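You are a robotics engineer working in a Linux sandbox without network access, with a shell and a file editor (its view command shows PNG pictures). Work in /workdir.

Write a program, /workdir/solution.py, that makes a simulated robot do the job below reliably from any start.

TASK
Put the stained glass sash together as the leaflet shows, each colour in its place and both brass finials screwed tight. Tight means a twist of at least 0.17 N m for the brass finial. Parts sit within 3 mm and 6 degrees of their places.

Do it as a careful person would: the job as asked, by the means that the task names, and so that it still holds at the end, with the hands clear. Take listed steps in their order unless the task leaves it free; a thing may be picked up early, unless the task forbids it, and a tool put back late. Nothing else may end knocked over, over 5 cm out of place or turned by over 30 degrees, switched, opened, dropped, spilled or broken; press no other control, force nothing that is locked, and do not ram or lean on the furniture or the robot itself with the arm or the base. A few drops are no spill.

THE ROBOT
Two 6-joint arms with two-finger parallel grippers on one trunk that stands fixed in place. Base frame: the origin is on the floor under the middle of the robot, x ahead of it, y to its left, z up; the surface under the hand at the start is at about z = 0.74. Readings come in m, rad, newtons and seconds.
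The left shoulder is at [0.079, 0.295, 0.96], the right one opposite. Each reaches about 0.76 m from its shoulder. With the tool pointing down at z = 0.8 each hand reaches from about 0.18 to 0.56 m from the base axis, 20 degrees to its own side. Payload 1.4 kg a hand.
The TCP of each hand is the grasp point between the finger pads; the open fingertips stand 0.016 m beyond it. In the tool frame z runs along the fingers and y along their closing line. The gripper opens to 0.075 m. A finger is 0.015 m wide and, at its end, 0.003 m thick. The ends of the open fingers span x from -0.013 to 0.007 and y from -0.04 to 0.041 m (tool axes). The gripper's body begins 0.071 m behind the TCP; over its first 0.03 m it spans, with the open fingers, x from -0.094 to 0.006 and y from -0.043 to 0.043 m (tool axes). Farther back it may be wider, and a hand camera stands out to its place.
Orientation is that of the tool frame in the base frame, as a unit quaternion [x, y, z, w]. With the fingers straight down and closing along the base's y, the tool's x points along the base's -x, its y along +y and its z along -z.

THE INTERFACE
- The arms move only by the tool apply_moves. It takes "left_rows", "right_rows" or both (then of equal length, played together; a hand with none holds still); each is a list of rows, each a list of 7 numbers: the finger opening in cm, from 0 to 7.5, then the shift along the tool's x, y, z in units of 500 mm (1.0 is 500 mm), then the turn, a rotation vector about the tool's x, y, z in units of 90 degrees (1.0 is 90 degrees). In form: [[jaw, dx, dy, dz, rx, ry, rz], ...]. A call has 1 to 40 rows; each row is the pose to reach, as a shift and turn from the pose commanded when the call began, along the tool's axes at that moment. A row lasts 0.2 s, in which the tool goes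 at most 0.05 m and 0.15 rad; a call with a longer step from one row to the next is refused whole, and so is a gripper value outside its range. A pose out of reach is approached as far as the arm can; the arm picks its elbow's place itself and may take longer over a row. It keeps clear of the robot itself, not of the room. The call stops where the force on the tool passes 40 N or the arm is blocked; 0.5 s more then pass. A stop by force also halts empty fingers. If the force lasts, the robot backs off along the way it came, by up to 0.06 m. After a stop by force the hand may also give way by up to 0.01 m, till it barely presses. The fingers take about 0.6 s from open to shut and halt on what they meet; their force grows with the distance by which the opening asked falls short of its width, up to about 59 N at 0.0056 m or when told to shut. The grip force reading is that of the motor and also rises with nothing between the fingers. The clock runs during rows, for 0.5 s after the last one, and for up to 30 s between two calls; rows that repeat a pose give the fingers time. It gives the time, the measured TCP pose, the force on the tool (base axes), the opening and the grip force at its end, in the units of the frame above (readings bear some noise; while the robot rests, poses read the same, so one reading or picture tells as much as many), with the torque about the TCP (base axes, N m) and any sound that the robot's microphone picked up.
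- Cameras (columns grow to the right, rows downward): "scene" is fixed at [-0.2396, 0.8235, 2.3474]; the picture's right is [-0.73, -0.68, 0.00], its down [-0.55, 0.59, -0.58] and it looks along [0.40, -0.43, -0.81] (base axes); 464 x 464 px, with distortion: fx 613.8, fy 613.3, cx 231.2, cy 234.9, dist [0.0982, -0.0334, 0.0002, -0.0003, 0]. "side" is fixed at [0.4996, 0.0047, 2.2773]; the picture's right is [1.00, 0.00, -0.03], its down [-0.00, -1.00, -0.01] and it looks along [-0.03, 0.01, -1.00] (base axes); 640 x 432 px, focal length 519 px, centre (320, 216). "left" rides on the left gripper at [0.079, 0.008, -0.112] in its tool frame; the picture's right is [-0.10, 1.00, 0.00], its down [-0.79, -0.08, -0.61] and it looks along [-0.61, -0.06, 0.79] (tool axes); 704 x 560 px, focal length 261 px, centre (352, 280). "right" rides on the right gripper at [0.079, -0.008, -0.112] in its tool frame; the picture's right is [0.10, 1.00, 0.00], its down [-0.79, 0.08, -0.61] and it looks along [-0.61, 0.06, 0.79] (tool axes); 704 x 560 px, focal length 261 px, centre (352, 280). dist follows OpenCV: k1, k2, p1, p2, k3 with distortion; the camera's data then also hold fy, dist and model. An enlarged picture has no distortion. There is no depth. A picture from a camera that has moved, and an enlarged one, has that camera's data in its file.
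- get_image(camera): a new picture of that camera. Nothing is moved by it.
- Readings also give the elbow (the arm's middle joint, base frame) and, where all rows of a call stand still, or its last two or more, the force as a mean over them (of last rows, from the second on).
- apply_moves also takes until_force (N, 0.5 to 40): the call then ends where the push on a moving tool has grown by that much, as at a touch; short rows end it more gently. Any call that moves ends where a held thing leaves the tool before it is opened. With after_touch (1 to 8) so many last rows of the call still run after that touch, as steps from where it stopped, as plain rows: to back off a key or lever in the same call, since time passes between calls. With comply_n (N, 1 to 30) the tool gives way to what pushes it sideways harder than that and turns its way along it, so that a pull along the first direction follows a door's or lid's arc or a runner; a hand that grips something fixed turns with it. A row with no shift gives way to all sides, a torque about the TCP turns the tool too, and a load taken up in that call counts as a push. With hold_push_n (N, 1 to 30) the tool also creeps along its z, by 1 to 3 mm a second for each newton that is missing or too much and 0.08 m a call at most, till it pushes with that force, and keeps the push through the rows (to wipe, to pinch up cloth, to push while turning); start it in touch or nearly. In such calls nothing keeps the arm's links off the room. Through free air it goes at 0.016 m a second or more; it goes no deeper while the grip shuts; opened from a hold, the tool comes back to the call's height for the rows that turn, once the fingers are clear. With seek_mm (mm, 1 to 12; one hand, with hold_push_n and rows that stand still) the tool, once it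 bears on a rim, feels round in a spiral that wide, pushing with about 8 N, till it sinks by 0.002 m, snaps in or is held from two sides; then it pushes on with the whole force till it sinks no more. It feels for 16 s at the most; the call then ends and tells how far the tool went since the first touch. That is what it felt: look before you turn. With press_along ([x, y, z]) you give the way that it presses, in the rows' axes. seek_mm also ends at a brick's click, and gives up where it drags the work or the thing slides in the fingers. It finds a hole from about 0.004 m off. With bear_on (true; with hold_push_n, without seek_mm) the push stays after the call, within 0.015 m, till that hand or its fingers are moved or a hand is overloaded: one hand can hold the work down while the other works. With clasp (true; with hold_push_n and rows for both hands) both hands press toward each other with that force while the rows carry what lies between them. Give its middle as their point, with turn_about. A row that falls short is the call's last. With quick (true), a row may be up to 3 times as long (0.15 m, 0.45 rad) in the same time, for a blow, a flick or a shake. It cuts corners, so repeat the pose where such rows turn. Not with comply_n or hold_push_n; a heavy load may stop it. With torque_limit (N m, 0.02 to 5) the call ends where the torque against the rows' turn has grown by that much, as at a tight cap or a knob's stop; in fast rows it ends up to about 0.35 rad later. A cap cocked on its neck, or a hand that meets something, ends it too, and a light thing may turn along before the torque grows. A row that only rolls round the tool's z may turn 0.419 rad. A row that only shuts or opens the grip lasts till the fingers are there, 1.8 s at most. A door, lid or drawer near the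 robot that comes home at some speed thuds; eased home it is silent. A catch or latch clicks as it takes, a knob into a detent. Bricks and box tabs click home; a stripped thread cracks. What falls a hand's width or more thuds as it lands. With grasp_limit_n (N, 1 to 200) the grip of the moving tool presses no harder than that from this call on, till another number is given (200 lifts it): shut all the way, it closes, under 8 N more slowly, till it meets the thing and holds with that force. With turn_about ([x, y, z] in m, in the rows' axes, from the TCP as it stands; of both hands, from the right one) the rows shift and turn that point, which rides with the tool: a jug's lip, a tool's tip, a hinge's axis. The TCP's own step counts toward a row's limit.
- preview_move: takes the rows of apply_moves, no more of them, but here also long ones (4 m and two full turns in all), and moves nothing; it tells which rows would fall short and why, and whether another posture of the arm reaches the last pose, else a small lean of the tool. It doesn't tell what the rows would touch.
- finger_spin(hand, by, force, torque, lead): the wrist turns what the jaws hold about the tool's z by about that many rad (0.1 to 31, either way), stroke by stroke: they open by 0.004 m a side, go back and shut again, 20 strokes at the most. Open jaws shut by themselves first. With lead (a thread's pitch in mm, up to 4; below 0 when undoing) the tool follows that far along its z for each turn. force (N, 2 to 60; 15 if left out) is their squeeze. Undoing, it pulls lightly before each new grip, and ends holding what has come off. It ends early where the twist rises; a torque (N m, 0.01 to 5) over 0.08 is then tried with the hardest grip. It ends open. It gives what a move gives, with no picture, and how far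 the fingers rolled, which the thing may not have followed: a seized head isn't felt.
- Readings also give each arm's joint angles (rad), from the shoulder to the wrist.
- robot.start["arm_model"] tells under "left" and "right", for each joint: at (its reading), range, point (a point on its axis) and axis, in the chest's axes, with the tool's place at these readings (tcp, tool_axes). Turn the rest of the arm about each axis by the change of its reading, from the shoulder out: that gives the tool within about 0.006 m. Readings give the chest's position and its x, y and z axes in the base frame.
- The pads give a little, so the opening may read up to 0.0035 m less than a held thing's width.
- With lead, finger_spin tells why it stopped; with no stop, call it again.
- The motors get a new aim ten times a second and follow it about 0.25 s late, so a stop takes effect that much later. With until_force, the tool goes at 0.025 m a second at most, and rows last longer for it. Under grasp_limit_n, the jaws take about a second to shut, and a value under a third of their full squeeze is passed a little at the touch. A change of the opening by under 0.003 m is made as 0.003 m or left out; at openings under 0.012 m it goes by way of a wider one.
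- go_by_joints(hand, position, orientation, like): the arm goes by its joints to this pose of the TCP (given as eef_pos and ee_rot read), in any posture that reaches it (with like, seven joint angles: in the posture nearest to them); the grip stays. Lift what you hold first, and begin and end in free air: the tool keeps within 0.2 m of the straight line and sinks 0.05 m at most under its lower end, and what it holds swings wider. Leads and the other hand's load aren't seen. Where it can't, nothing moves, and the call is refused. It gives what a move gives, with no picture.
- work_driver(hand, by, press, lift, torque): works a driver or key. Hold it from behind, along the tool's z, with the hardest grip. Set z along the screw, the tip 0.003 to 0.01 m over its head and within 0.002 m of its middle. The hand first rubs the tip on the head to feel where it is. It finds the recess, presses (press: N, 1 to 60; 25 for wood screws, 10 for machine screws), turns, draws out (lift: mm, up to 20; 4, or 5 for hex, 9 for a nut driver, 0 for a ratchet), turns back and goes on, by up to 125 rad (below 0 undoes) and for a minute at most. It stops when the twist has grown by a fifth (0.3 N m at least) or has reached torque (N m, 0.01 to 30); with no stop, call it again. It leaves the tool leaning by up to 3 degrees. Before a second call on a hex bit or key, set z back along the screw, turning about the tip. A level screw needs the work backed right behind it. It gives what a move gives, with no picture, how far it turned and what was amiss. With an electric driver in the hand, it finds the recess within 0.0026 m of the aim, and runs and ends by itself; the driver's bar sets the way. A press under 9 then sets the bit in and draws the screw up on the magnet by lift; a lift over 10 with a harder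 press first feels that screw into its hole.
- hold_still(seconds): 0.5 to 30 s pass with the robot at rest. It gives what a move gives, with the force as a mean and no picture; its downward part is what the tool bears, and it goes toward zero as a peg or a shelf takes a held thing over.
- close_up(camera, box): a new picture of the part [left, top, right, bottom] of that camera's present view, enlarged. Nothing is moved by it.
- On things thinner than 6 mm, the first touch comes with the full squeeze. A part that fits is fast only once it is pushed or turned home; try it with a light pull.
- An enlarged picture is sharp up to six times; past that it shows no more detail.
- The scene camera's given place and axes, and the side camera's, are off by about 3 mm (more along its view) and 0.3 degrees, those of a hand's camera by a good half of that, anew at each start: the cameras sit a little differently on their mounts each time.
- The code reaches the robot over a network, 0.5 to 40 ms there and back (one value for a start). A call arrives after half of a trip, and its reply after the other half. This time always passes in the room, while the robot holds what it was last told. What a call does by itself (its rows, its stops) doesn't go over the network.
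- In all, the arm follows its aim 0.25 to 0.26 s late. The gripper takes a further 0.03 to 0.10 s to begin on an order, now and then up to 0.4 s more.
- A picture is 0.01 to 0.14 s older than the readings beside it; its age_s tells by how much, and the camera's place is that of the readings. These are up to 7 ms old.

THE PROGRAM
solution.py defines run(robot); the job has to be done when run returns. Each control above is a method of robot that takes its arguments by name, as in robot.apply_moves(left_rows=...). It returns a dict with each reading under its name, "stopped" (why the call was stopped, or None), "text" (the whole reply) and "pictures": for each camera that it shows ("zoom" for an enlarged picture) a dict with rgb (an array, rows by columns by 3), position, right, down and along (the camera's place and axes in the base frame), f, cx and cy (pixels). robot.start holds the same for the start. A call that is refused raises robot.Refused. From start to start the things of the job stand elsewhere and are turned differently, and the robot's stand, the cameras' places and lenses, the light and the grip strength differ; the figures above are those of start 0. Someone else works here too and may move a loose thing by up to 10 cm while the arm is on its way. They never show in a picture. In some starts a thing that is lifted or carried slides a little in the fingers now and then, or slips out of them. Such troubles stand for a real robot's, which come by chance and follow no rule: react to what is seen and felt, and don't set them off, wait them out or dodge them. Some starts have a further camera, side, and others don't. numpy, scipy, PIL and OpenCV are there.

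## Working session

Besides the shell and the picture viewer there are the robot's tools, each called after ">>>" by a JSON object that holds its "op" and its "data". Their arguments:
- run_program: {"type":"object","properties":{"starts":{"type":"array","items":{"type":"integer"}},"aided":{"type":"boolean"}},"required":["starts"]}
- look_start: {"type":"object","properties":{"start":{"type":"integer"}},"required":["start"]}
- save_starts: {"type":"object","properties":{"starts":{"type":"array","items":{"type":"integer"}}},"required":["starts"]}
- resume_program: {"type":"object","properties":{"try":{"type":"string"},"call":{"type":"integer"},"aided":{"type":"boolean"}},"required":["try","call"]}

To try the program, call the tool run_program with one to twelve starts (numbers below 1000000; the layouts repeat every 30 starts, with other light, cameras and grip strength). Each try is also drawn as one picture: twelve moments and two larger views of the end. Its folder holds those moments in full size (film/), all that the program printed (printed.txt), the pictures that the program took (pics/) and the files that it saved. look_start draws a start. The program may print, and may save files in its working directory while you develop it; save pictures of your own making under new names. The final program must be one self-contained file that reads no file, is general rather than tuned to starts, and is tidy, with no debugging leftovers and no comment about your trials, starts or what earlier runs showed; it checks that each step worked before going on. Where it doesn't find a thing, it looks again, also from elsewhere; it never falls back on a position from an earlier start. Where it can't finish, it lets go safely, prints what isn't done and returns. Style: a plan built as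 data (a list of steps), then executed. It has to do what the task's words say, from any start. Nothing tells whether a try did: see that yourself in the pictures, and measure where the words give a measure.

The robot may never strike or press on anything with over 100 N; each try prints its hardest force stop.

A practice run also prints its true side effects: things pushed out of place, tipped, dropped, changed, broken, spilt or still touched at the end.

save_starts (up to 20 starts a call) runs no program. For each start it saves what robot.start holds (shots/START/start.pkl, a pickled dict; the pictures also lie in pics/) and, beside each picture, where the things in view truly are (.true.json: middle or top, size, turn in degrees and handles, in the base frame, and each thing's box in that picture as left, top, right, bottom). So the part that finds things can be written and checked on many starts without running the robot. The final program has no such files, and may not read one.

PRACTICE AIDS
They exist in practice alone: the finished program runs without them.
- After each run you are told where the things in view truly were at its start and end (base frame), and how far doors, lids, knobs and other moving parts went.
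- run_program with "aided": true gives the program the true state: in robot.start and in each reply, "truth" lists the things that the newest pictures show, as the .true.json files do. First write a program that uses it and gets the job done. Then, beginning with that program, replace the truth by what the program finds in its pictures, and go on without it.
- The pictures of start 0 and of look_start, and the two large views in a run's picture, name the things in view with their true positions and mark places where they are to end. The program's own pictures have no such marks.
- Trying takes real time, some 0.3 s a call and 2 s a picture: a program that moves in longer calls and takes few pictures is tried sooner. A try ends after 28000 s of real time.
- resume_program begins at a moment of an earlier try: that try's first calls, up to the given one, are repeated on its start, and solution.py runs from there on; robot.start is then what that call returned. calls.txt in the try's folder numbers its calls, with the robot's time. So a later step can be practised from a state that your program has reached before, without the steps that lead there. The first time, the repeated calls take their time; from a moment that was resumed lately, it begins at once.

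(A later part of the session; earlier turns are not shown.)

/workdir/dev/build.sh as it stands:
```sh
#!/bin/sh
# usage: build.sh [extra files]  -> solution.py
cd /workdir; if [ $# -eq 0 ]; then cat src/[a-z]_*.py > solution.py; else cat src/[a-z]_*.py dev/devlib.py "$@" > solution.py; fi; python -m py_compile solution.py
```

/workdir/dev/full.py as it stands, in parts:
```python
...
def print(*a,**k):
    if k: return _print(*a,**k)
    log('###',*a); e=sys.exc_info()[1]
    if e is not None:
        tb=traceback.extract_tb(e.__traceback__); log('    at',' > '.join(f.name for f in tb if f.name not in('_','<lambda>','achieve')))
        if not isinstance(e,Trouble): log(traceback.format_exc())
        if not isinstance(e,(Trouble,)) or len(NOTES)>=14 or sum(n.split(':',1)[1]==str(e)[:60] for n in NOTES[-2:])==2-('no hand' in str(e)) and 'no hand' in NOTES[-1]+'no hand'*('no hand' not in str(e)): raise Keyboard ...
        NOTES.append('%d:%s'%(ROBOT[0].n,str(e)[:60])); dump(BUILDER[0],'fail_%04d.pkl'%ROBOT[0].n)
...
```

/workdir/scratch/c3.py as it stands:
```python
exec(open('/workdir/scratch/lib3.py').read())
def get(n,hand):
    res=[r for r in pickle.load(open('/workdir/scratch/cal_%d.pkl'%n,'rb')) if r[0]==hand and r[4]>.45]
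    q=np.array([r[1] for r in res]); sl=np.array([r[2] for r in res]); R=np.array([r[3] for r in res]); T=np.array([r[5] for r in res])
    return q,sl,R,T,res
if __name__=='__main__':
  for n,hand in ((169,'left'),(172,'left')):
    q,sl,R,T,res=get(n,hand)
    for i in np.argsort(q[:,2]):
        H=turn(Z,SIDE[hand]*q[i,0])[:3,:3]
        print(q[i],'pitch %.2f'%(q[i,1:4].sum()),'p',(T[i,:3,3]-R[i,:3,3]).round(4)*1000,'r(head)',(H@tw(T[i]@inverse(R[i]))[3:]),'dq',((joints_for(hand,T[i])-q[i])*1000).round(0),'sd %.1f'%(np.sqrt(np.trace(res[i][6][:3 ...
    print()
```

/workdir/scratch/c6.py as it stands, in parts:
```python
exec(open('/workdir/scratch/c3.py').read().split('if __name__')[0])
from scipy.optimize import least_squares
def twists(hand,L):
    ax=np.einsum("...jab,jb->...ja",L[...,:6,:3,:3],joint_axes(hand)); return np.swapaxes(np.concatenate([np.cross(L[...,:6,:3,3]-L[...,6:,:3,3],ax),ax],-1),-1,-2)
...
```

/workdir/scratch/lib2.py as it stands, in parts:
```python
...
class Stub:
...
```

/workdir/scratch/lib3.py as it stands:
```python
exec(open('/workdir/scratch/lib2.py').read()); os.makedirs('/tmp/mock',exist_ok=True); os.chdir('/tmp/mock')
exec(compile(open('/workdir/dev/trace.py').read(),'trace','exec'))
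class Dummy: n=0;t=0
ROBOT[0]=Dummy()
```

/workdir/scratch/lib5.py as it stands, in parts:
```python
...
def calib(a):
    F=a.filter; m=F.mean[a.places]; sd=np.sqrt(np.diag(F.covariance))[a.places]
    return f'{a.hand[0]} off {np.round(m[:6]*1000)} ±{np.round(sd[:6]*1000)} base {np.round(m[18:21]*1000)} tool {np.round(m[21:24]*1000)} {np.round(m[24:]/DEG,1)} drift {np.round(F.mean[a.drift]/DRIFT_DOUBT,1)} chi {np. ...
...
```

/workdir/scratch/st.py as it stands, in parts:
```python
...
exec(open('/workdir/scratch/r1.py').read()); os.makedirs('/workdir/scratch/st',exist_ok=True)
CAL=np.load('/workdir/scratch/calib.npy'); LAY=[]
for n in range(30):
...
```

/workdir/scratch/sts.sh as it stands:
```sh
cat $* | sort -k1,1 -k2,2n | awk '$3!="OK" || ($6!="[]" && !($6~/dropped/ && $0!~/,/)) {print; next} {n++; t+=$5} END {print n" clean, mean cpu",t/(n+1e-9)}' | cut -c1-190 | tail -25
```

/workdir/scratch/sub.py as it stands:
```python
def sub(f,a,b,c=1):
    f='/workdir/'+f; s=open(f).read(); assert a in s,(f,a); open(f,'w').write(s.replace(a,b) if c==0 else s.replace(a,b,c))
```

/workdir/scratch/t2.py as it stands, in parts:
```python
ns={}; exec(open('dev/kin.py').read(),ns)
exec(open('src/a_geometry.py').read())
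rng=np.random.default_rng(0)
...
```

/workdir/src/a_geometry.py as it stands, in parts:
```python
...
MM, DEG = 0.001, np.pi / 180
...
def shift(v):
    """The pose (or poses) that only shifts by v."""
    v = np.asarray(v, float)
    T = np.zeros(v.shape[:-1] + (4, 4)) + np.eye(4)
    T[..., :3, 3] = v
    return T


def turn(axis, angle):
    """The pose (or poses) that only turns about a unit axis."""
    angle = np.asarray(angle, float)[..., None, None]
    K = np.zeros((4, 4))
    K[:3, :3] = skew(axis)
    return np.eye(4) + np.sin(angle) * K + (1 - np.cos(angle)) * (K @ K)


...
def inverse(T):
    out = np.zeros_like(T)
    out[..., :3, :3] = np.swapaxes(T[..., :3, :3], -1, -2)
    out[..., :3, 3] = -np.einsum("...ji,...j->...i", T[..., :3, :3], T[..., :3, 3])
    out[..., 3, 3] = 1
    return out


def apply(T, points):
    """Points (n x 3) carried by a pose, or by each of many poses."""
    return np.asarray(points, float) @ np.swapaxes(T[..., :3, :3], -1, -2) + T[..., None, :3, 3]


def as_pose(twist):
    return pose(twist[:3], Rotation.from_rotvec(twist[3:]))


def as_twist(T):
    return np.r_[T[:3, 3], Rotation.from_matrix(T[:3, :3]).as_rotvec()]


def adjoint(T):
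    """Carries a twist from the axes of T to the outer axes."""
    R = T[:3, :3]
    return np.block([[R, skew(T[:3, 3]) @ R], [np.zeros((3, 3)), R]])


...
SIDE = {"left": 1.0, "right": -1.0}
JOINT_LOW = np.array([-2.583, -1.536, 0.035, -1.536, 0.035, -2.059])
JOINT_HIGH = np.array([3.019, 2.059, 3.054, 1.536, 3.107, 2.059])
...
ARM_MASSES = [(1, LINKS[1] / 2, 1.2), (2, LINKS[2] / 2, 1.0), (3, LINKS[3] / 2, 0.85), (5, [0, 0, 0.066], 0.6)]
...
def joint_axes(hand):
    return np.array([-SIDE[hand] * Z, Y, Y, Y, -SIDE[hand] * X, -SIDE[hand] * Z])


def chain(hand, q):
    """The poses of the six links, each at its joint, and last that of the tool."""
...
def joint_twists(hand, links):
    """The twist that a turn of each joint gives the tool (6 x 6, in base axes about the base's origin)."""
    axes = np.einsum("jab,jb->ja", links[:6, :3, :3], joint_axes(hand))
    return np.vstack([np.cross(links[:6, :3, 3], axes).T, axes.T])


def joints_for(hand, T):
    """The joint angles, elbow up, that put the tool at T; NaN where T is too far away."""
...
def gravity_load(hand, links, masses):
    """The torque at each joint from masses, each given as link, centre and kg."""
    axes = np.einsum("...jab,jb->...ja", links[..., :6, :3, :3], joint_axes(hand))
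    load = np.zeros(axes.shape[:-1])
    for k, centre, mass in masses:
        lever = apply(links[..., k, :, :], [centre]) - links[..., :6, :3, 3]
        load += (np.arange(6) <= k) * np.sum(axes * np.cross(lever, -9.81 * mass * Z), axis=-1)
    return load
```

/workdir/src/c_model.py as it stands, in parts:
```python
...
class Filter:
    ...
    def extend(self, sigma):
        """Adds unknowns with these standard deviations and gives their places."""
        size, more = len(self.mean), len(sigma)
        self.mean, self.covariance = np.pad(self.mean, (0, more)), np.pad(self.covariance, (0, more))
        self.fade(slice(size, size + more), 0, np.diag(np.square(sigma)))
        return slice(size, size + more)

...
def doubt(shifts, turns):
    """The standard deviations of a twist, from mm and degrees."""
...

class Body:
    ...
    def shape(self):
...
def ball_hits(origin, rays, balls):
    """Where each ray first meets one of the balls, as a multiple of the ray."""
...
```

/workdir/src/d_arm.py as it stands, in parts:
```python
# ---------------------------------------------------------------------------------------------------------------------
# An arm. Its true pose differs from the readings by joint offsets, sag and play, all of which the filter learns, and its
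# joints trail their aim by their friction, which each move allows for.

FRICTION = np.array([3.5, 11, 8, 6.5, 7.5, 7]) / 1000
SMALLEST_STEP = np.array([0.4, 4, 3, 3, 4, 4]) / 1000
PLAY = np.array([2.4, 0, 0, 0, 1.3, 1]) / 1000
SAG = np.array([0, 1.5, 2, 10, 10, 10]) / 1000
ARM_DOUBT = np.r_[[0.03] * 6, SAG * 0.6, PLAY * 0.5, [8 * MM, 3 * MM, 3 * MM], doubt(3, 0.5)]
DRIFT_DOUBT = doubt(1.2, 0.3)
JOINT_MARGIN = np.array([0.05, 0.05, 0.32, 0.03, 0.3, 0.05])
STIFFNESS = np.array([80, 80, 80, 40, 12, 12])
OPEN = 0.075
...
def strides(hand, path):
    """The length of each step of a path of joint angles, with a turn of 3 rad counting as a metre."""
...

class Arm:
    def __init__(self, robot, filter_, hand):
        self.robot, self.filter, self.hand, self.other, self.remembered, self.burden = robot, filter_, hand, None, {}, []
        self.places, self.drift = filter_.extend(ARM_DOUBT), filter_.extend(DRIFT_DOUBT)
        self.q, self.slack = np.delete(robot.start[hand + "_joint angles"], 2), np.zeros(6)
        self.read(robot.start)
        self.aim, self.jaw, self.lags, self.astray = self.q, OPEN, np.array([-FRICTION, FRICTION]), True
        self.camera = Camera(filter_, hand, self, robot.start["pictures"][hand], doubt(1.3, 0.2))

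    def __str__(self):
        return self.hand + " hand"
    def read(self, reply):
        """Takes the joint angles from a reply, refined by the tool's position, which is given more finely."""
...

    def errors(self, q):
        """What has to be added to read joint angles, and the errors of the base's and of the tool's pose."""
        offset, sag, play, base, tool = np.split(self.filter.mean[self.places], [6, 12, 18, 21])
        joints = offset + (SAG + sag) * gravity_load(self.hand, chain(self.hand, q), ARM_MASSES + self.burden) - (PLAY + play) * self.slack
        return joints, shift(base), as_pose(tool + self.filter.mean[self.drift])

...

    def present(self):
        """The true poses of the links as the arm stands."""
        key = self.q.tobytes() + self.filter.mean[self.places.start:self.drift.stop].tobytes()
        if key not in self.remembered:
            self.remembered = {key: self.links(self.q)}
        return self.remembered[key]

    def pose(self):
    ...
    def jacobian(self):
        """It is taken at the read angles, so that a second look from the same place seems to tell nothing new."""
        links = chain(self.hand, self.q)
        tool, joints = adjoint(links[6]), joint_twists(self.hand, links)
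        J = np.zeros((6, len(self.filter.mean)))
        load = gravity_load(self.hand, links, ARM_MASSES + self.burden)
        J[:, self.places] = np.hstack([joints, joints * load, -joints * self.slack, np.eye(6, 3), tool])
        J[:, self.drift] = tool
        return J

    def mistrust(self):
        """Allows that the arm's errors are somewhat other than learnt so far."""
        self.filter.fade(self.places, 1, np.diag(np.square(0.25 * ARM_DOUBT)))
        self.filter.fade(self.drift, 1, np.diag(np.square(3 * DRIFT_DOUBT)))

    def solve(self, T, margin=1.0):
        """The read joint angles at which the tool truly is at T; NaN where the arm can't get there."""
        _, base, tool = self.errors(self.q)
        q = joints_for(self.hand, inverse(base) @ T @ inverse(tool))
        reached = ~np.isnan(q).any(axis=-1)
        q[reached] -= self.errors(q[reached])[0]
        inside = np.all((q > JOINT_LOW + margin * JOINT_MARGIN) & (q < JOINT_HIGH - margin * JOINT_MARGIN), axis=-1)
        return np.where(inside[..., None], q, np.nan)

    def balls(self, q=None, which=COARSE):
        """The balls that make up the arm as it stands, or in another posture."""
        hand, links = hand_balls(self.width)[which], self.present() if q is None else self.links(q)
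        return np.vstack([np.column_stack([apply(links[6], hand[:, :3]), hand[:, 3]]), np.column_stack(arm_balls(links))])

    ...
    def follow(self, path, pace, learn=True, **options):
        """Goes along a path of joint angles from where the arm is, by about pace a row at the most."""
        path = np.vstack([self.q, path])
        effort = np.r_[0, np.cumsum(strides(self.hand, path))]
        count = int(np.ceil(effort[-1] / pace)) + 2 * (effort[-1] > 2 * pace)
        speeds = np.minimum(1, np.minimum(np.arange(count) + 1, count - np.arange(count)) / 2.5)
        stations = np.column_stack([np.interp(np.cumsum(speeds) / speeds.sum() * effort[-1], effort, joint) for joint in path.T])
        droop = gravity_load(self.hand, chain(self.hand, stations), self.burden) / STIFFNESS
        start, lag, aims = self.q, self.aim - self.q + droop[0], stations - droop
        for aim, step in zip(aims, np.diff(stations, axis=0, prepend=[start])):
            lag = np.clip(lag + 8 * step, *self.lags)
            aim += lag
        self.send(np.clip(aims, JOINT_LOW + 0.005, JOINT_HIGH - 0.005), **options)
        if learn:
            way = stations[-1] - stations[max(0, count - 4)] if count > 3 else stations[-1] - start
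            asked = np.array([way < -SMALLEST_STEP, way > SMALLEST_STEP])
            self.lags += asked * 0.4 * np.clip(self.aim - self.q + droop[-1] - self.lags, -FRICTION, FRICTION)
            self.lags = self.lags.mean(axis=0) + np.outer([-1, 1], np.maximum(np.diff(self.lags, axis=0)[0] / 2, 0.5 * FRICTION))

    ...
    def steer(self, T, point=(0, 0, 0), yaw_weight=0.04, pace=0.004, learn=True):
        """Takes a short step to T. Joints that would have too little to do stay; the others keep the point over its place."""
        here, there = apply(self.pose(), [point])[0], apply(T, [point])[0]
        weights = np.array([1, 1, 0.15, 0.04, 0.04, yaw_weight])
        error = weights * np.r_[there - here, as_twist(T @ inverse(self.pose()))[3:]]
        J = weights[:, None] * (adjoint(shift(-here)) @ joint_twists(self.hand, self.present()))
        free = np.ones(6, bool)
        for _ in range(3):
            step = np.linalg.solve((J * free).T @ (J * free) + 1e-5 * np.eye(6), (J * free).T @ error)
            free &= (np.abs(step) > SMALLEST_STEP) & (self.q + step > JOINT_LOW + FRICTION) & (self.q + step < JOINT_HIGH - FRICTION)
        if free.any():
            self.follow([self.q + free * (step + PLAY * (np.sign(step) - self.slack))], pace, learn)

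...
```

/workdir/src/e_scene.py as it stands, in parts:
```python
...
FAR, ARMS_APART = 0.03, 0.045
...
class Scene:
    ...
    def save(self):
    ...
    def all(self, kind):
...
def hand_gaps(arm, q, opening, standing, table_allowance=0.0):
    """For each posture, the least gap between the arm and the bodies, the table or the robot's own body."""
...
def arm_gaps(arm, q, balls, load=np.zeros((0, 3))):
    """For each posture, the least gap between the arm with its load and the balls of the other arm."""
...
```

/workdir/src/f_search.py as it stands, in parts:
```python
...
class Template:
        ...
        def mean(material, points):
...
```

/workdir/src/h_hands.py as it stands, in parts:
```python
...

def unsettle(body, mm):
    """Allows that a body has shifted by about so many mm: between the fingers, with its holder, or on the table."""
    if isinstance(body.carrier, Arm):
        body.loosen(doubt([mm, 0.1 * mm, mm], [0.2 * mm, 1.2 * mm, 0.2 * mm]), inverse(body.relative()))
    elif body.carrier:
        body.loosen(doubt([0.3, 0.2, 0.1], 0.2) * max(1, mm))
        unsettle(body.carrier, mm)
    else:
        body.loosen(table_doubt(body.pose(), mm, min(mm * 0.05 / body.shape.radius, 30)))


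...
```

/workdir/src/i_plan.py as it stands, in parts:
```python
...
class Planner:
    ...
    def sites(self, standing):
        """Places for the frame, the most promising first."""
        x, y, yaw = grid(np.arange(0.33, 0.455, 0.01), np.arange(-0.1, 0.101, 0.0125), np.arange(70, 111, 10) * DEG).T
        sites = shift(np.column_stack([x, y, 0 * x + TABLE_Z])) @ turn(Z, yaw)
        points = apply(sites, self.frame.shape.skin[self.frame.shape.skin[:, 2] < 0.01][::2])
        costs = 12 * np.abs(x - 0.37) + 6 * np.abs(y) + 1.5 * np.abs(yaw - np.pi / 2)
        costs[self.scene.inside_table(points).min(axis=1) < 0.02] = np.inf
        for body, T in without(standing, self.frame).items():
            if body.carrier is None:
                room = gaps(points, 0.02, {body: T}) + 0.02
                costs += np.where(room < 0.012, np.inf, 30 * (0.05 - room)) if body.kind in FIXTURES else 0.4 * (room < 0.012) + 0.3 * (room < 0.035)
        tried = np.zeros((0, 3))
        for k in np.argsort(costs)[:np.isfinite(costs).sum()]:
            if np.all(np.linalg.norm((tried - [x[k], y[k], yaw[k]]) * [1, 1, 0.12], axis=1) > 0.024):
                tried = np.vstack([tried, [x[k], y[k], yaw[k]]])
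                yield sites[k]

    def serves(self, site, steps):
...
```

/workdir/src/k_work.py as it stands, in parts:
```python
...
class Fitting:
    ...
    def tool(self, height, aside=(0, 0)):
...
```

```bash
cd /workdir; cat scratch/sub.py; cat > /tmp/ed1.py <<'EOF'
exec(open('/workdir/scratch/sub.py').read())
sub('a_geometry','''    axes = np.einsum("jab,jb->ja", links[:6, :3, :3], joint_axes(hand))
    return np.vstack([np.cross(links[:6, :3, 3], axes).T, axes.T])
''','''    axes = np.einsum("...jab,jb->...ja", links[..., :6, :3, :3], joint_axes(hand))
    return np.swapaxes(np.concatenate([np.cross(links[..., :6, :3, 3], axes), axes], axis=-1), -1, -2)
''')
sub('a_geometry','''    axes = np.einsum("...jab,jb->...ja", links[..., :6, :3, :3], joint_axes(hand))
    load = np.zeros(axes.shape[:-1])
    for k, centre, mass in masses:
        lever = apply(links[..., k, :, :], [centre]) - links[..., :6, :3, 3]
        load += (np.arange(6) <= k) * np.sum(axes * np.cross(lever, -9.81 * mass * Z), axis=-1)
    return load
''','''    axes = np.einsum("...jab,jb->...ja", links[..., :6, :2, :3], joint_axes(hand))
    load = np.zeros(axes.shape[:-1])
    for k, centre, mass in masses:
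        lever = apply(links[..., k, :, :], [centre]) - links[..., :6, :3, 3]
        load += (np.arange(6) <= k) * 9.81 * mass * (axes[..., 1] * lever[..., 0] - axes[..., 0] * lever[..., 1])
    return load
''')
sub('a_geometry','JOINT_LOW = np.array([-2.583, -1.536, 0.035,','JOINT_LOW = np.array([-2.583, -1.536, 0.3,')
sub('d_arm','''# An arm. Its true pose differs from the readings by joint offsets, sag and play, all of which the filter learns, and its
# joints trail their aim by their friction, which each move allows for.
''','''# An arm. Its true pose differs from the readings by the joints' offsets, sag and play, by a twist of the whole that the joints
# take up, and by a twist of the tool; the filter learns them all. Its joints trail their aim by their friction, which each
# move allows for.
''')
sub('d_arm','''PLAY = np.array([2.4, 0, 0, 0, 1.3, 1]) / 1000
SAG = np.array([0, 1.5, 2, 10, 10, 10]) / 1000
ARM_DOUBT = np.r_[[0.03] * 6, SAG * 0.6, PLAY * 0.5, [8 * MM, 3 * MM, 3 * MM], doubt(3, 0.5)]
DRIFT_DOUBT = doubt(1.2, 0.3)
JOINT_MARGIN = np.array([0.05, 0.05, 0.32, 0.03, 0.3, 0.05])
''','''PLAY = np.array([2.9, 0, 0, 0, 0.9, 0.8]) / 1000
SAG = np.array([0, 0.6, 0.9, 10, 22, 10]) / 1000
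USUAL_ERRORS = np.r_[[0, 0.008, 0, 0, 0, 0], SAG, PLAY, [0, 0, 0.8 * MM, 0, -1 * DEG, 0], np.zeros(6)]
ARM_DOUBT = np.r_[[0.01, 0.008, 0.01, 0.04, 0.03, 0.04], SAG * [0, 0.5, 0.6, 0.2, 0.2, 0.4], PLAY * 0.3, doubt(1, [0.15, 0.45, 0.1]), doubt(2.5, 0.3)]
DRIFT_DOUBT = doubt(1.2, 0.3)
ERROR_PACE = 0.012
JOINT_MARGIN = np.array([0.05, 0.05, 0.25, 0.03, 0.3, 0.05])
''')
sub('d_arm','''class Arm:
    def __init__(self, robot, filter_, hand):
''','''def error_twists(hand, q, slack, masses):
    """The twist that each of an arm's errors gives its tool."""
    links = chain(hand, q)
    joints = joint_twists(hand, links)
    return np.hstack([joints, joints * gravity_load(hand, links, masses), -joints * slack, np.eye(6), adjoint(links[6])])


def error_coupling(hand):
    """Pointing down in the middle of its range, a hand is where it reads: the arm as a whole is shifted by what its errors add there."""
    middle = np.array([0.4, 0.3 * SIDE[hand], 0.9])
    shifts = (adjoint(shift(-middle)) @ error_twists(hand, joints_for(hand, shift(middle) @ turn(Y, np.pi)), 0, ARM_MASSES))[:3]
    coupling, others = np.eye(len(ARM_DOUBT)), np.r_[:18, 21:24]
    coupling[18:21, others] = -shifts[:, others]
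    return coupling


class Arm:
    def __init__(self, robot, filter_, hand):
''')
sub('d_arm','''        self.places, self.drift = filter_.extend(ARM_DOUBT), filter_.extend(DRIFT_DOUBT)
''','''        self.places, self.drift, self.coupling = filter_.extend(ARM_DOUBT), filter_.extend(DRIFT_DOUBT), error_coupling(hand)
''')
s=open('/workdir/src/d_arm.py').read()
a=s.index('    def errors(self, q):'); b=s.index('    def present(self):')
s=s[:a]+'''    def errors(self):
        """The joints' offsets, sag and play, and the twists of the whole arm and of the tool."""
        *errors, tool = np.split(self.coupling @ (USUAL_ERRORS + self.filter.mean[self.places]), 5)
        return *errors, tool + self.filter.mean[self.drift]

    def deflection(self, q):
        """What has to be added to read joint angles. It grows steeply as the elbow gets straight."""
        (offset, sag, play, whole, _), links = self.errors(), chain(self.hand, q)
        taken_up = np.linalg.solve(joint_twists(self.hand, links), np.broadcast_to(whole, q.shape)[..., None])[..., 0]
        return offset + sag * gravity_load(self.hand, links, ARM_MASSES + self.burden) - play * self.slack + taken_up

    def links(self, q):
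        links = chain(self.hand, q + self.deflection(q))
        links[..., 6, :, :] = links[..., 6, :, :] @ as_pose(self.errors()[-1])
        return links

'''+s[b:]
a=s.index('        links = chain(self.hand, self.q)\n        tool, joints'); b=s.index('    def mistrust(self):')
s=s[:a]+'''        J, twists = np.zeros((6, len(self.filter.mean))), error_twists(self.hand, self.q, self.slack, ARM_MASSES + self.burden)
        J[:, self.places], J[:, self.drift] = twists @ self.coupling, twists[:, -6:]
        return J

'''+s[b:]
a=s.index('        _, base, tool = self.errors(self.q)'); b=s.index('    def balls(self')
s=s[:a]+'''        (offset, _, _, whole, tool), wanted = self.errors(), T.reshape(-1, 4, 4)
        q, aims, rest = np.full((len(wanted), 6), np.nan), wanted, np.arange(len(wanted))
        for _ in range(5):
            guess = joints_for(self.hand, inverse(as_pose(whole)) @ aims @ inverse(as_pose(tool))) - offset
            near = np.all((guess > JOINT_LOW - 0.03) & (guess < JOINT_HIGH + 0.03), axis=1)
            rest, guess, reached = rest[near], guess[near], self.links(guess[near])[:, 6]
            done = np.linalg.norm((reached - wanted[rest])[:, :3, 3], axis=1) < 0.3 * MM
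            q[rest[done]] = guess[done]
            rest, aims = rest[~done], (wanted[rest] @ inverse(reached) @ aims[near])[~done]
            if not len(rest):
                break
        inside = np.all((q > JOINT_LOW + margin * JOINT_MARGIN) & (q < JOINT_HIGH - margin * JOINT_MARGIN), axis=1)
        return np.where(inside[:, None], q, np.nan).reshape(T.shape[:-2] + (6,))

'''+s[b:]
open('/workdir/src/d_arm.py','w').write(s)
sub('d_arm','''        """Goes along a path of joint angles from where the arm is, by about pace a row at the most."""
        path = np.vstack([self.q, path])
        effort = np.r_[0, np.cumsum(strides(self.hand, path))]
        count = int(np.ceil(effort[-1] / pace)) + 2 * (effort[-1] > 2 * pace)
''','''        """Goes along a path of joint angles from where the arm is, by about pace a row at the most. It goes slower where
        the deflection changes much, as that follows only slowly."""
        path = np.vstack([self.q, path])
        changes = np.abs(np.diff(self.deflection(path), axis=0)).max(axis=1)
        effort = np.r_[0, np.cumsum(np.maximum(strides(self.hand, path) / pace, changes / ERROR_PACE))]
        count = int(np.ceil(effort[-1])) + 2 * (effort[-1] > 2)
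''')
sub('d_arm','''        J = weights[:, None] * (adjoint(shift(-here)) @ joint_twists(self.hand, self.present()))
''','''        twists = np.array([as_twist(moved) / 1e-4 for moved in self.links(self.q + 1e-4 * np.eye(6))[:, 6] @ inverse(self.pose())])
        J = weights[:, None] * (adjoint(shift(-here)) @ twists.T)
''')
EOF
python /tmp/ed1.py; cat scratch/lib2.py scratch/r1.py; grep -n "SAG\|ARM_DOUBT\|\.errors(" src/*.py dev/*.py scratch/st.py scratch/r1.py | head -20; ls runs/029_start169 | head
```

```text
def sub(f,a,b,c=1):
    f='/workdir/'+f; s=open(f).read(); assert a in s,(f,a); open(f,'w').write(s.replace(a,b) if c==0 else s.replace(a,b,c))
import glob
for f in sorted(glob.glob('/workdir/src/[a-y]_*.py'))+['/workdir/dev/devlib.py']: exec(compile(open(f).read(),f,'exec'))
class Stub:
    def __init__(s,n): s.start=pickle.load(open(f'/workdir/shots/{n}/start.pkl','rb'))
def things(n): return [t for f in glob.glob(f'/workdir/shots/{n}/pics/*.true.json') for t in json.load(open(f))['things']]
# r1.py run/state_pkl [ntasks] : replay in the mock from a logged state
exec(open('/workdir/scratch/lib2.py').read()); os.makedirs('/tmp/mock',exist_ok=True); os.chdir('/tmp/mock')
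for f in ['/workdir/dev/mock.py','/workdir/dev/trace.py','/workdir/dev/full.py']: exec(compile(open(f).read(),f,'exec'))
def dump(*a): pass
STIFFNESS=STIFFNESS*1e3
@wrap(Worker,'take')
def _(old,s,way): m.width_of=lambda h: float(way.grasp.widths); old(s,way)
@wrap(Worker,'screw')
def _(old,s,step,f): f.local=seat_of(step,-THREAD*MM); old(s,step,f)
@wrap(Worker,'twist')
def _(old,s,arm,*a): m.width_of=lambda h:.024; old(s,arm,*a); return True
def resume(name):
    global m
    m=Mock(int(name.split('start')[1].split('/')[0])%30); ROBOT[0]=Counted(m); W=BUILDER[0]=load('/workdir/runs/'+name); NOTES.clear()
    for a in W.arms: m.q[a.hand]=a.q; m.w[a.hand]=a.width; a.aim=a.q; a.lags*=1e-3
    return W
if __name__=='__main__' and len(sys.argv)>1 and sys.argv[1].endswith('pkl'):
    W=resume(sys.argv[1])
    for k in range(int(sys.argv[2]) if len(sys.argv)>2 else 1):
        if W.done<len(PLAN): log('TASK',W.done,PLAN[W.done].words); W.achieve(PLAN[W.done]); W.done+=1
src/d_arm.py:10:SAG = np.array([0, 1.5, 2, 10, 10, 10]) / 1000
src/d_arm.py:11:ARM_DOUBT = np.r_[[0.03] * 6, SAG * 0.6, PLAY * 0.5, [8 * MM, 3 * MM, 3 * MM], doubt(3, 0.5)]
src/d_arm.py:33:        self.places, self.drift = filter_.extend(ARM_DOUBT), filter_.extend(DRIFT_DOUBT)
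src/d_arm.py:66:        joints = offset + (SAG + sag) * gravity_load(self.hand, chain(self.hand, q), ARM_MASSES + self.burden) - (PLAY + play) * self.slack
src/d_arm.py:70:        joints, base, tool = self.errors(q)
src/d_arm.py:97:        self.filter.fade(self.places, 1, np.diag(np.square(0.25 * ARM_DOUBT)))
src/d_arm.py:102:        _, base, tool = self.errors(self.q)
src/d_arm.py:105:        q[reached] -= self.errors(q[reached])[0]
cal.pkl
calls.txt
film
film.png
log.txt
pics
printed.txt
solution.pyTraceback (most recent call last):
  File "/tmp/ed1.py", line 2, in <module>
    sub('a_geometry','''    axes = np.einsum("jab,jb->ja", links[:6, :3, :3], joint_axes(hand))
    ~~~^^^^^^^^^^^^^^^^^^^^^^^^^^^^^^^^^^^^^^^^^^^^^^^^^^^^^^^^^^^^^^^^^^^^^^^^^^^^^^^^^^^^^^^^
        return np.vstack([np.cross(links[:6, :3, 3], axes).T, axes.T])
        ^^^^^^^^^^^^^^^^^^^^^^^^^^^^^^^^^^^^^^^^^^^^^^^^^^^^^^^^^^^^^^
    ''','''    axes = np.einsum("...jab,jb->...ja", links[..., :6, :3, :3], joint_axes(hand))
    ^^^^^^^^^^^^^^^^^^^^^^^^^^^^^^^^^^^^^^^^^^^^^^^^^^^^^^^^^^^^^^^^^^^^^^^^^^^^^^^^^^^^^^^^^
        return np.swapaxes(np.concatenate([np.cross(links[..., :6, :3, 3], axes), axes], axis=-1), -1, -2)
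        ^^^^^^^^^^^^^^^^^^^^^^^^^^^^^^^^^^^^^^^^^^^^^^^^^^^^^^^^^^^^^^^^^^^^^^^^^^^^^^^^^^^^^^^^^^^^^^^^^^
    ''')
    ^^^^
  File "<string>", line 2, in sub
FileNotFoundError: [Errno 2] No such file or directory: '/workdir/a_geometry'
```

```bash
cd /workdir; cat > scratch/sub.py <<'EOF'
def sub(f,a,b,c=1):
    f='/workdir/'+(f if '.' in f else 'src/%s.py'%f); s=open(f).read(); assert a in s,(f,a); open(f,'w').write(s.replace(a,b) if c==0 else s.replace(a,b,c))
EOF
sed -i 's|done = np.linalg.norm((reached - wanted\[rest\])\[:, :3, 3\], axis=1) < 0.3 \* MM|done = np.linalg.norm((reached - wanted[rest]) * [0.1, 0.1, 0.1, 1], axis=(1, 2)) < 0.3 * MM|' /tmp/ed1.py; python /tmp/ed1.py; cat > scratch/c7.py <<'EOF'
exec(open('/workdir/scratch/c3.py').read().split('if __name__')[0])
from scipy.optimize import least_squares
def resid(T,M): return np.c_[T[:,:3,3]-M[:,:3,3],Rotation.from_matrix(T[:,:3,:3]@np.swapaxes(M[:,:3,:3],1,2)).as_rotvec()]
Wt=np.repeat([1/.0005,1/(.08*DEG)],3); CAL=[]; E=[]
for n in (169,172,152,155,164,166):
    sc=Scene(Stub(n%30)); CAL.append([])
    for arm in sc.arms:
        q,sl,R,T,res=get(n,arm.hand); arm.slack=sl; sd=np.r_[ARM_DOUBT,doubt(1.3,.2)]
        def model(u): sc.filter.mean[arm.places]=(u*sd)[:30]; return arm.links(q)[:,6]@as_pose((u*sd)[30:])
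        r=least_squares(lambda u:np.r_[(resid(T,model(u))*Wt).ravel(),u],np.zeros(36),loss='soft_l1',f_scale=2); e=resid(T,model(r.x)); E.append(e); CAL[-1].append((r.x*sd)[:30])
        arm.slack=np.zeros(6); P=arm.links(q)[:,6]; s=arm.solve(P,margin=0); bad=np.isnan(s).any(1)
        print(n,arm.hand[0],'%.2f mm %.2f deg'%(np.sqrt((e[:,:3]**2).sum(1).mean())*1000,np.sqrt((e[:,3:]**2).sum(1).mean())/DEG),' '.join('%.1f'%v for v in r.x[sd>0]),'| unsolved',q[bad,2],'maxerr %.3f'%np.abs(s-q)[~bad].max())
np.save('/workdir/scratch/calib.npy',np.array(CAL))
rg=np.random.default_rng(0); Q=rg.uniform([-1,-.3,.4,.5,1,-2],[1,1.2,2,1.6,2,2],(10000,6)); t=time.time(); P=arm.links(Q)[:,6]; print(time.time()-t); t=time.time(); s=arm.solve(P); print(time.time()-t,np.isnan(s).any(1).mean())
t=time.time(); [arm.solve(P[i:i+10]) for i in range(100)]; print((time.time()-t)/100)
t=time.time(); chain('left',Q); print('chain',time.time()-t); t=time.time(); joints_for('left',P); print('ik',time.time()-t);L=chain('left',Q); t=time.time(); gravity_load('left',L,ARM_MASSES); print('grav',time.time()-t); t=time.time(); J=joint_twists('left',L); print('J',time.time()-t); t=time.time(); np.linalg.solve(J,Q[...,None]); print('solve',time.time()-t)
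EOF
OMP_NUM_THREADS=1 python scratch/c7.py 2>&1 | tail -30 | cut -c1-250
```

```text
169 l 0.68 mm 0.12 deg 0.5 0.2 -0.3 2.0 0.2 0.9 0.2 -0.1 0.2 -0.4 -0.0 0.4 0.3 0.2 -0.5 -0.5 0.5 -0.3 -0.2 -0.1 -1.4 -0.2 1.9 -0.4 0.1 -0.2 -0.6 -0.1 0.8 -0.3 0.1 -0.1 | unsolved [] maxerr 0.009
169 r 0.71 mm 0.13 deg -0.4 -0.6 -0.6 0.8 -0.4 1.0 -0.4 -0.3 -0.2 -0.2 0.0 0.1 0.4 0.0 -0.0 0.5 -0.2 -0.1 0.8 -0.1 -0.1 -0.2 0.2 -0.1 0.4 0.2 -0.0 -0.1 0.1 -0.1 0.3 0.2 | unsolved [] maxerr 0.000
172 l 0.82 mm 0.14 deg -0.9 0.0 0.0 1.5 -0.3 -2.0 -0.3 -0.6 0.6 0.8 0.0 -0.3 -0.6 -1.0 0.2 0.8 0.4 -0.3 0.2 0.1 -0.4 0.1 -0.0 0.1 -0.5 0.4 -0.2 0.0 -0.0 0.1 -0.3 0.2 | unsolved [] maxerr 0.009
172 r 0.58 mm 0.12 deg -0.9 -0.6 -1.0 -0.3 -1.1 0.1 0.2 0.4 -0.0 -0.3 0.0 -0.1 -0.1 -0.0 0.4 0.3 -0.3 -0.4 0.7 -0.1 0.3 -0.3 0.3 0.1 -0.6 0.1 0.1 -0.2 0.2 0.1 -0.4 0.1 | unsolved [] maxerr 0.001
152 l 0.55 mm 0.12 deg 0.6 -0.3 0.3 0.2 0.7 0.1 -0.3 -0.4 0.1 0.4 -0.0 -0.1 -0.3 0.0 0.0 0.3 -0.0 -0.3 0.3 -0.1 0.4 -0.1 -0.4 -0.4 -0.1 0.1 0.2 -0.0 -0.2 -0.3 -0.1 0.0 | unsolved [] maxerr 0.001
152 r 0.70 mm 0.13 deg -0.8 -0.0 0.1 1.1 -0.7 -0.8 -0.2 0.4 -0.0 0.2 -0.0 0.2 0.3 -0.4 -0.7 0.1 0.2 -0.6 0.2 -0.1 -0.8 -0.4 -0.2 -0.3 0.3 -0.1 -0.4 -0.2 -0.1 -0.2 0.2 -0.0 | unsolved [] maxerr 0.005
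155 l 0.47 mm 0.12 deg 0.3 -0.3 -0.1 -0.6 0.4 0.2 0.1 -0.4 -0.1 0.6 0.0 -0.0 0.1 -0.1 0.3 0.0 -0.1 0.2 0.4 -0.1 1.1 -0.1 0.5 -0.3 0.6 -0.0 0.5 -0.0 0.2 -0.2 0.4 -0.0 | unsolved [] maxerr 0.001
155 r 0.55 mm 0.10 deg 0.7 1.2 -0.0 0.1 1.0 -0.7 -0.1 -0.2 -0.6 0.6 0.0 0.1 -0.5 0.2 -0.2 -0.5 0.1 1.0 -1.1 0.1 -0.5 -0.1 0.2 -0.1 -0.2 -0.2 -0.3 -0.0 0.1 -0.1 -0.1 -0.1 | unsolved [] maxerr 0.001
164 l 0.63 mm 0.12 deg 0.1 0.6 1.0 -0.2 0.1 -0.2 0.4 -0.6 -0.2 -0.7 -0.0 -0.5 1.0 0.1 -0.3 -0.0 -0.3 -0.6 -1.4 -0.0 -0.4 -0.2 0.0 -0.1 -0.2 0.1 -0.2 -0.1 0.0 -0.1 -0.2 0.0 | unsolved [] maxerr 0.001
164 r 0.80 mm 0.14 deg -0.2 -0.2 0.6 -0.4 -0.4 -0.6 0.1 0.4 -0.7 -0.1 -0.0 -0.2 -1.0 0.2 -0.2 -0.2 -0.1 -0.6 0.0 -0.0 -0.4 -0.4 1.1 -0.1 -0.2 -0.1 -0.2 -0.2 0.5 -0.1 -0.2 -0.0 | unsolved [] maxerr 0.001
166 l 0.50 mm 0.11 deg 0.3 0.4 0.0 -0.8 0.3 0.1 0.2 -0.1 -0.0 0.2 0.0 0.1 -0.2 -0.5 0.2 -0.1 -0.3 -0.0 -0.7 -0.1 0.1 -0.1 -0.3 0.2 -0.2 -0.0 0.1 -0.0 -0.1 0.1 -0.1 -0.0 | unsolved [] maxerr 0.002
166 r 0.63 mm 0.15 deg 0.7 -0.6 -0.4 -0.6 1.0 -0.5 0.5 -0.1 0.5 0.4 -0.0 -0.1 -0.2 -0.5 0.4 -0.5 -0.2 0.1 0.6 0.1 0.1 0.1 -1.0 -0.3 -0.2 -0.2 0.0 0.1 -0.5 -0.2 -0.1 -0.1 | unsolved [] maxerr 0.001
0.04365134239196777
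0.08673334121704102 0.176
0.0011544466018676759
chain 0.007676362991333008
ik 0.002827167510986328
grav 0.007715463638305664
J 0.008970022201538086
solve 0.003509044647216797
```

```bash
cd /workdir
export OMP_NUM_THREADS=1; (timeout 570 python scratch/st.py r 0:30:2 > /tmp/s1.out 2>&1 &); timeout 570 python scratch/st.py r 1:30:2 > /tmp/s2.out 2>&1; sleep 5; sh scratch/sts.sh /tmp/s1.out /tmp/s2.out
```

```text
16 clean, mean cpu 65.6875
```

```bash
cd /workdir; pgrep -af st.py; cat /tmp/s1.out /tmp/s2.out | sort -k2,2n | cut -c1-150 | tail -32
```

```text
r 0 OK 517 61s []
r 1 OK 516 84s []
r 2 OK 509 72s []
r 3 OK 487 55s []
r 4 OK 520 63s []
r 5 OK 497 75s []
r 6 OK 517 74s []
r 7 OK 471 52s []
r 8 OK 479 55s []
r 9 OK 524 71s []
r 10 OK 569 64s []
r 11 OK 553 79s []
r 12 OK 484 58s []
r 13 OK 522 53s []
r 14 OK 491 55s []
r 15 OK 538 80s []
```

```bash
cd /workdir; export OMP_NUM_THREADS=1; (timeout 570 python scratch/st.py r 16:30:2 > /tmp/s1.out 2>&1 &); timeout 570 python scratch/st.py r 17:30:2 > /tmp/s2.out 2>&1; sleep 8; cat /tmp/s1.out /tmp/s2.out | sort -k2,2n | cut -c1-150 | tail -32
```

```text
r 16 OK 493 85s []
r 17 OK 486 74s []
r 18 OK 501 55s []
r 19 OK 497 57s []
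r 20 OK 568 58s []
r 21 OK 506 65s []
r 22 OK 500 62s []
r 23 OK 504 62s []
r 24 OK 495 64s []
r 25 OK 510 59s []
r 26 OK 613 81s []
r 27 OK 497 64s []
r 29 OK 485 56s []
```

```bash
cd /workdir; cat > /tmp/ed2.py <<'EOF'
exec(open('/workdir/scratch/sub.py').read())
sub('h_hands','''        for k in np.argsort(costs)[:np.isfinite(costs).sum()]:
            eye = cameras[k, :3, 3]
            if (np.mean(ball_hits(eye, points - eye, hiding) > 1) > 0.7 and arm_gaps(arm, q[k][None], balls)[0] > ARMS_APART + 0.005
                    and hand_gaps(arm, q[k][None], arm.width, standing)[0] > 0.02):
''','''        screens = {body: T for body, T in standing.items() if np.linalg.norm(body.centre() - target) > body.shape.radius}
        for k in np.argsort(costs)[:np.isfinite(costs).sum()]:
            if (arm_gaps(arm, q[k][None], balls)[0] > ARMS_APART + 0.005 and share_in_sight(cameras[k, :3, 3], points, hiding, screens) > 0.7
                    and hand_gaps(arm, q[k][None], arm.width, standing)[0] > 0.02):
''')
sub('h_hands','''def unsettle(body, mm):''','''def share_in_sight(eye, points, balls, standing):
    """The share of the points that neither the balls nor the standing bodies hide from the eye."""
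    hits = [body.shape.rough.hits(apply(inverse(T), [eye])[0], (points - eye) @ T[:3, :3]) for body, T in standing.items()]
    return np.mean(np.min([ball_hits(eye, points - eye, balls), *hits], axis=0) > 1)


def unsettle(body, mm):''')
EOF
python /tmp/ed2.py; export OMP_NUM_THREADS=1; (timeout 300 python scratch/st.py r 28 > /tmp/s1.out 2>&1 &); timeout 300 python scratch/st.py r 19 > /tmp/s2.out 2>&1; sleep 25; cat /tmp/s1.out /tmp/s2.out | tail; sh dev/build.sh dev/trace.py dev/full.py
```

```text
r 28 OK 514 80s []
r 19 OK 490 63s []
```

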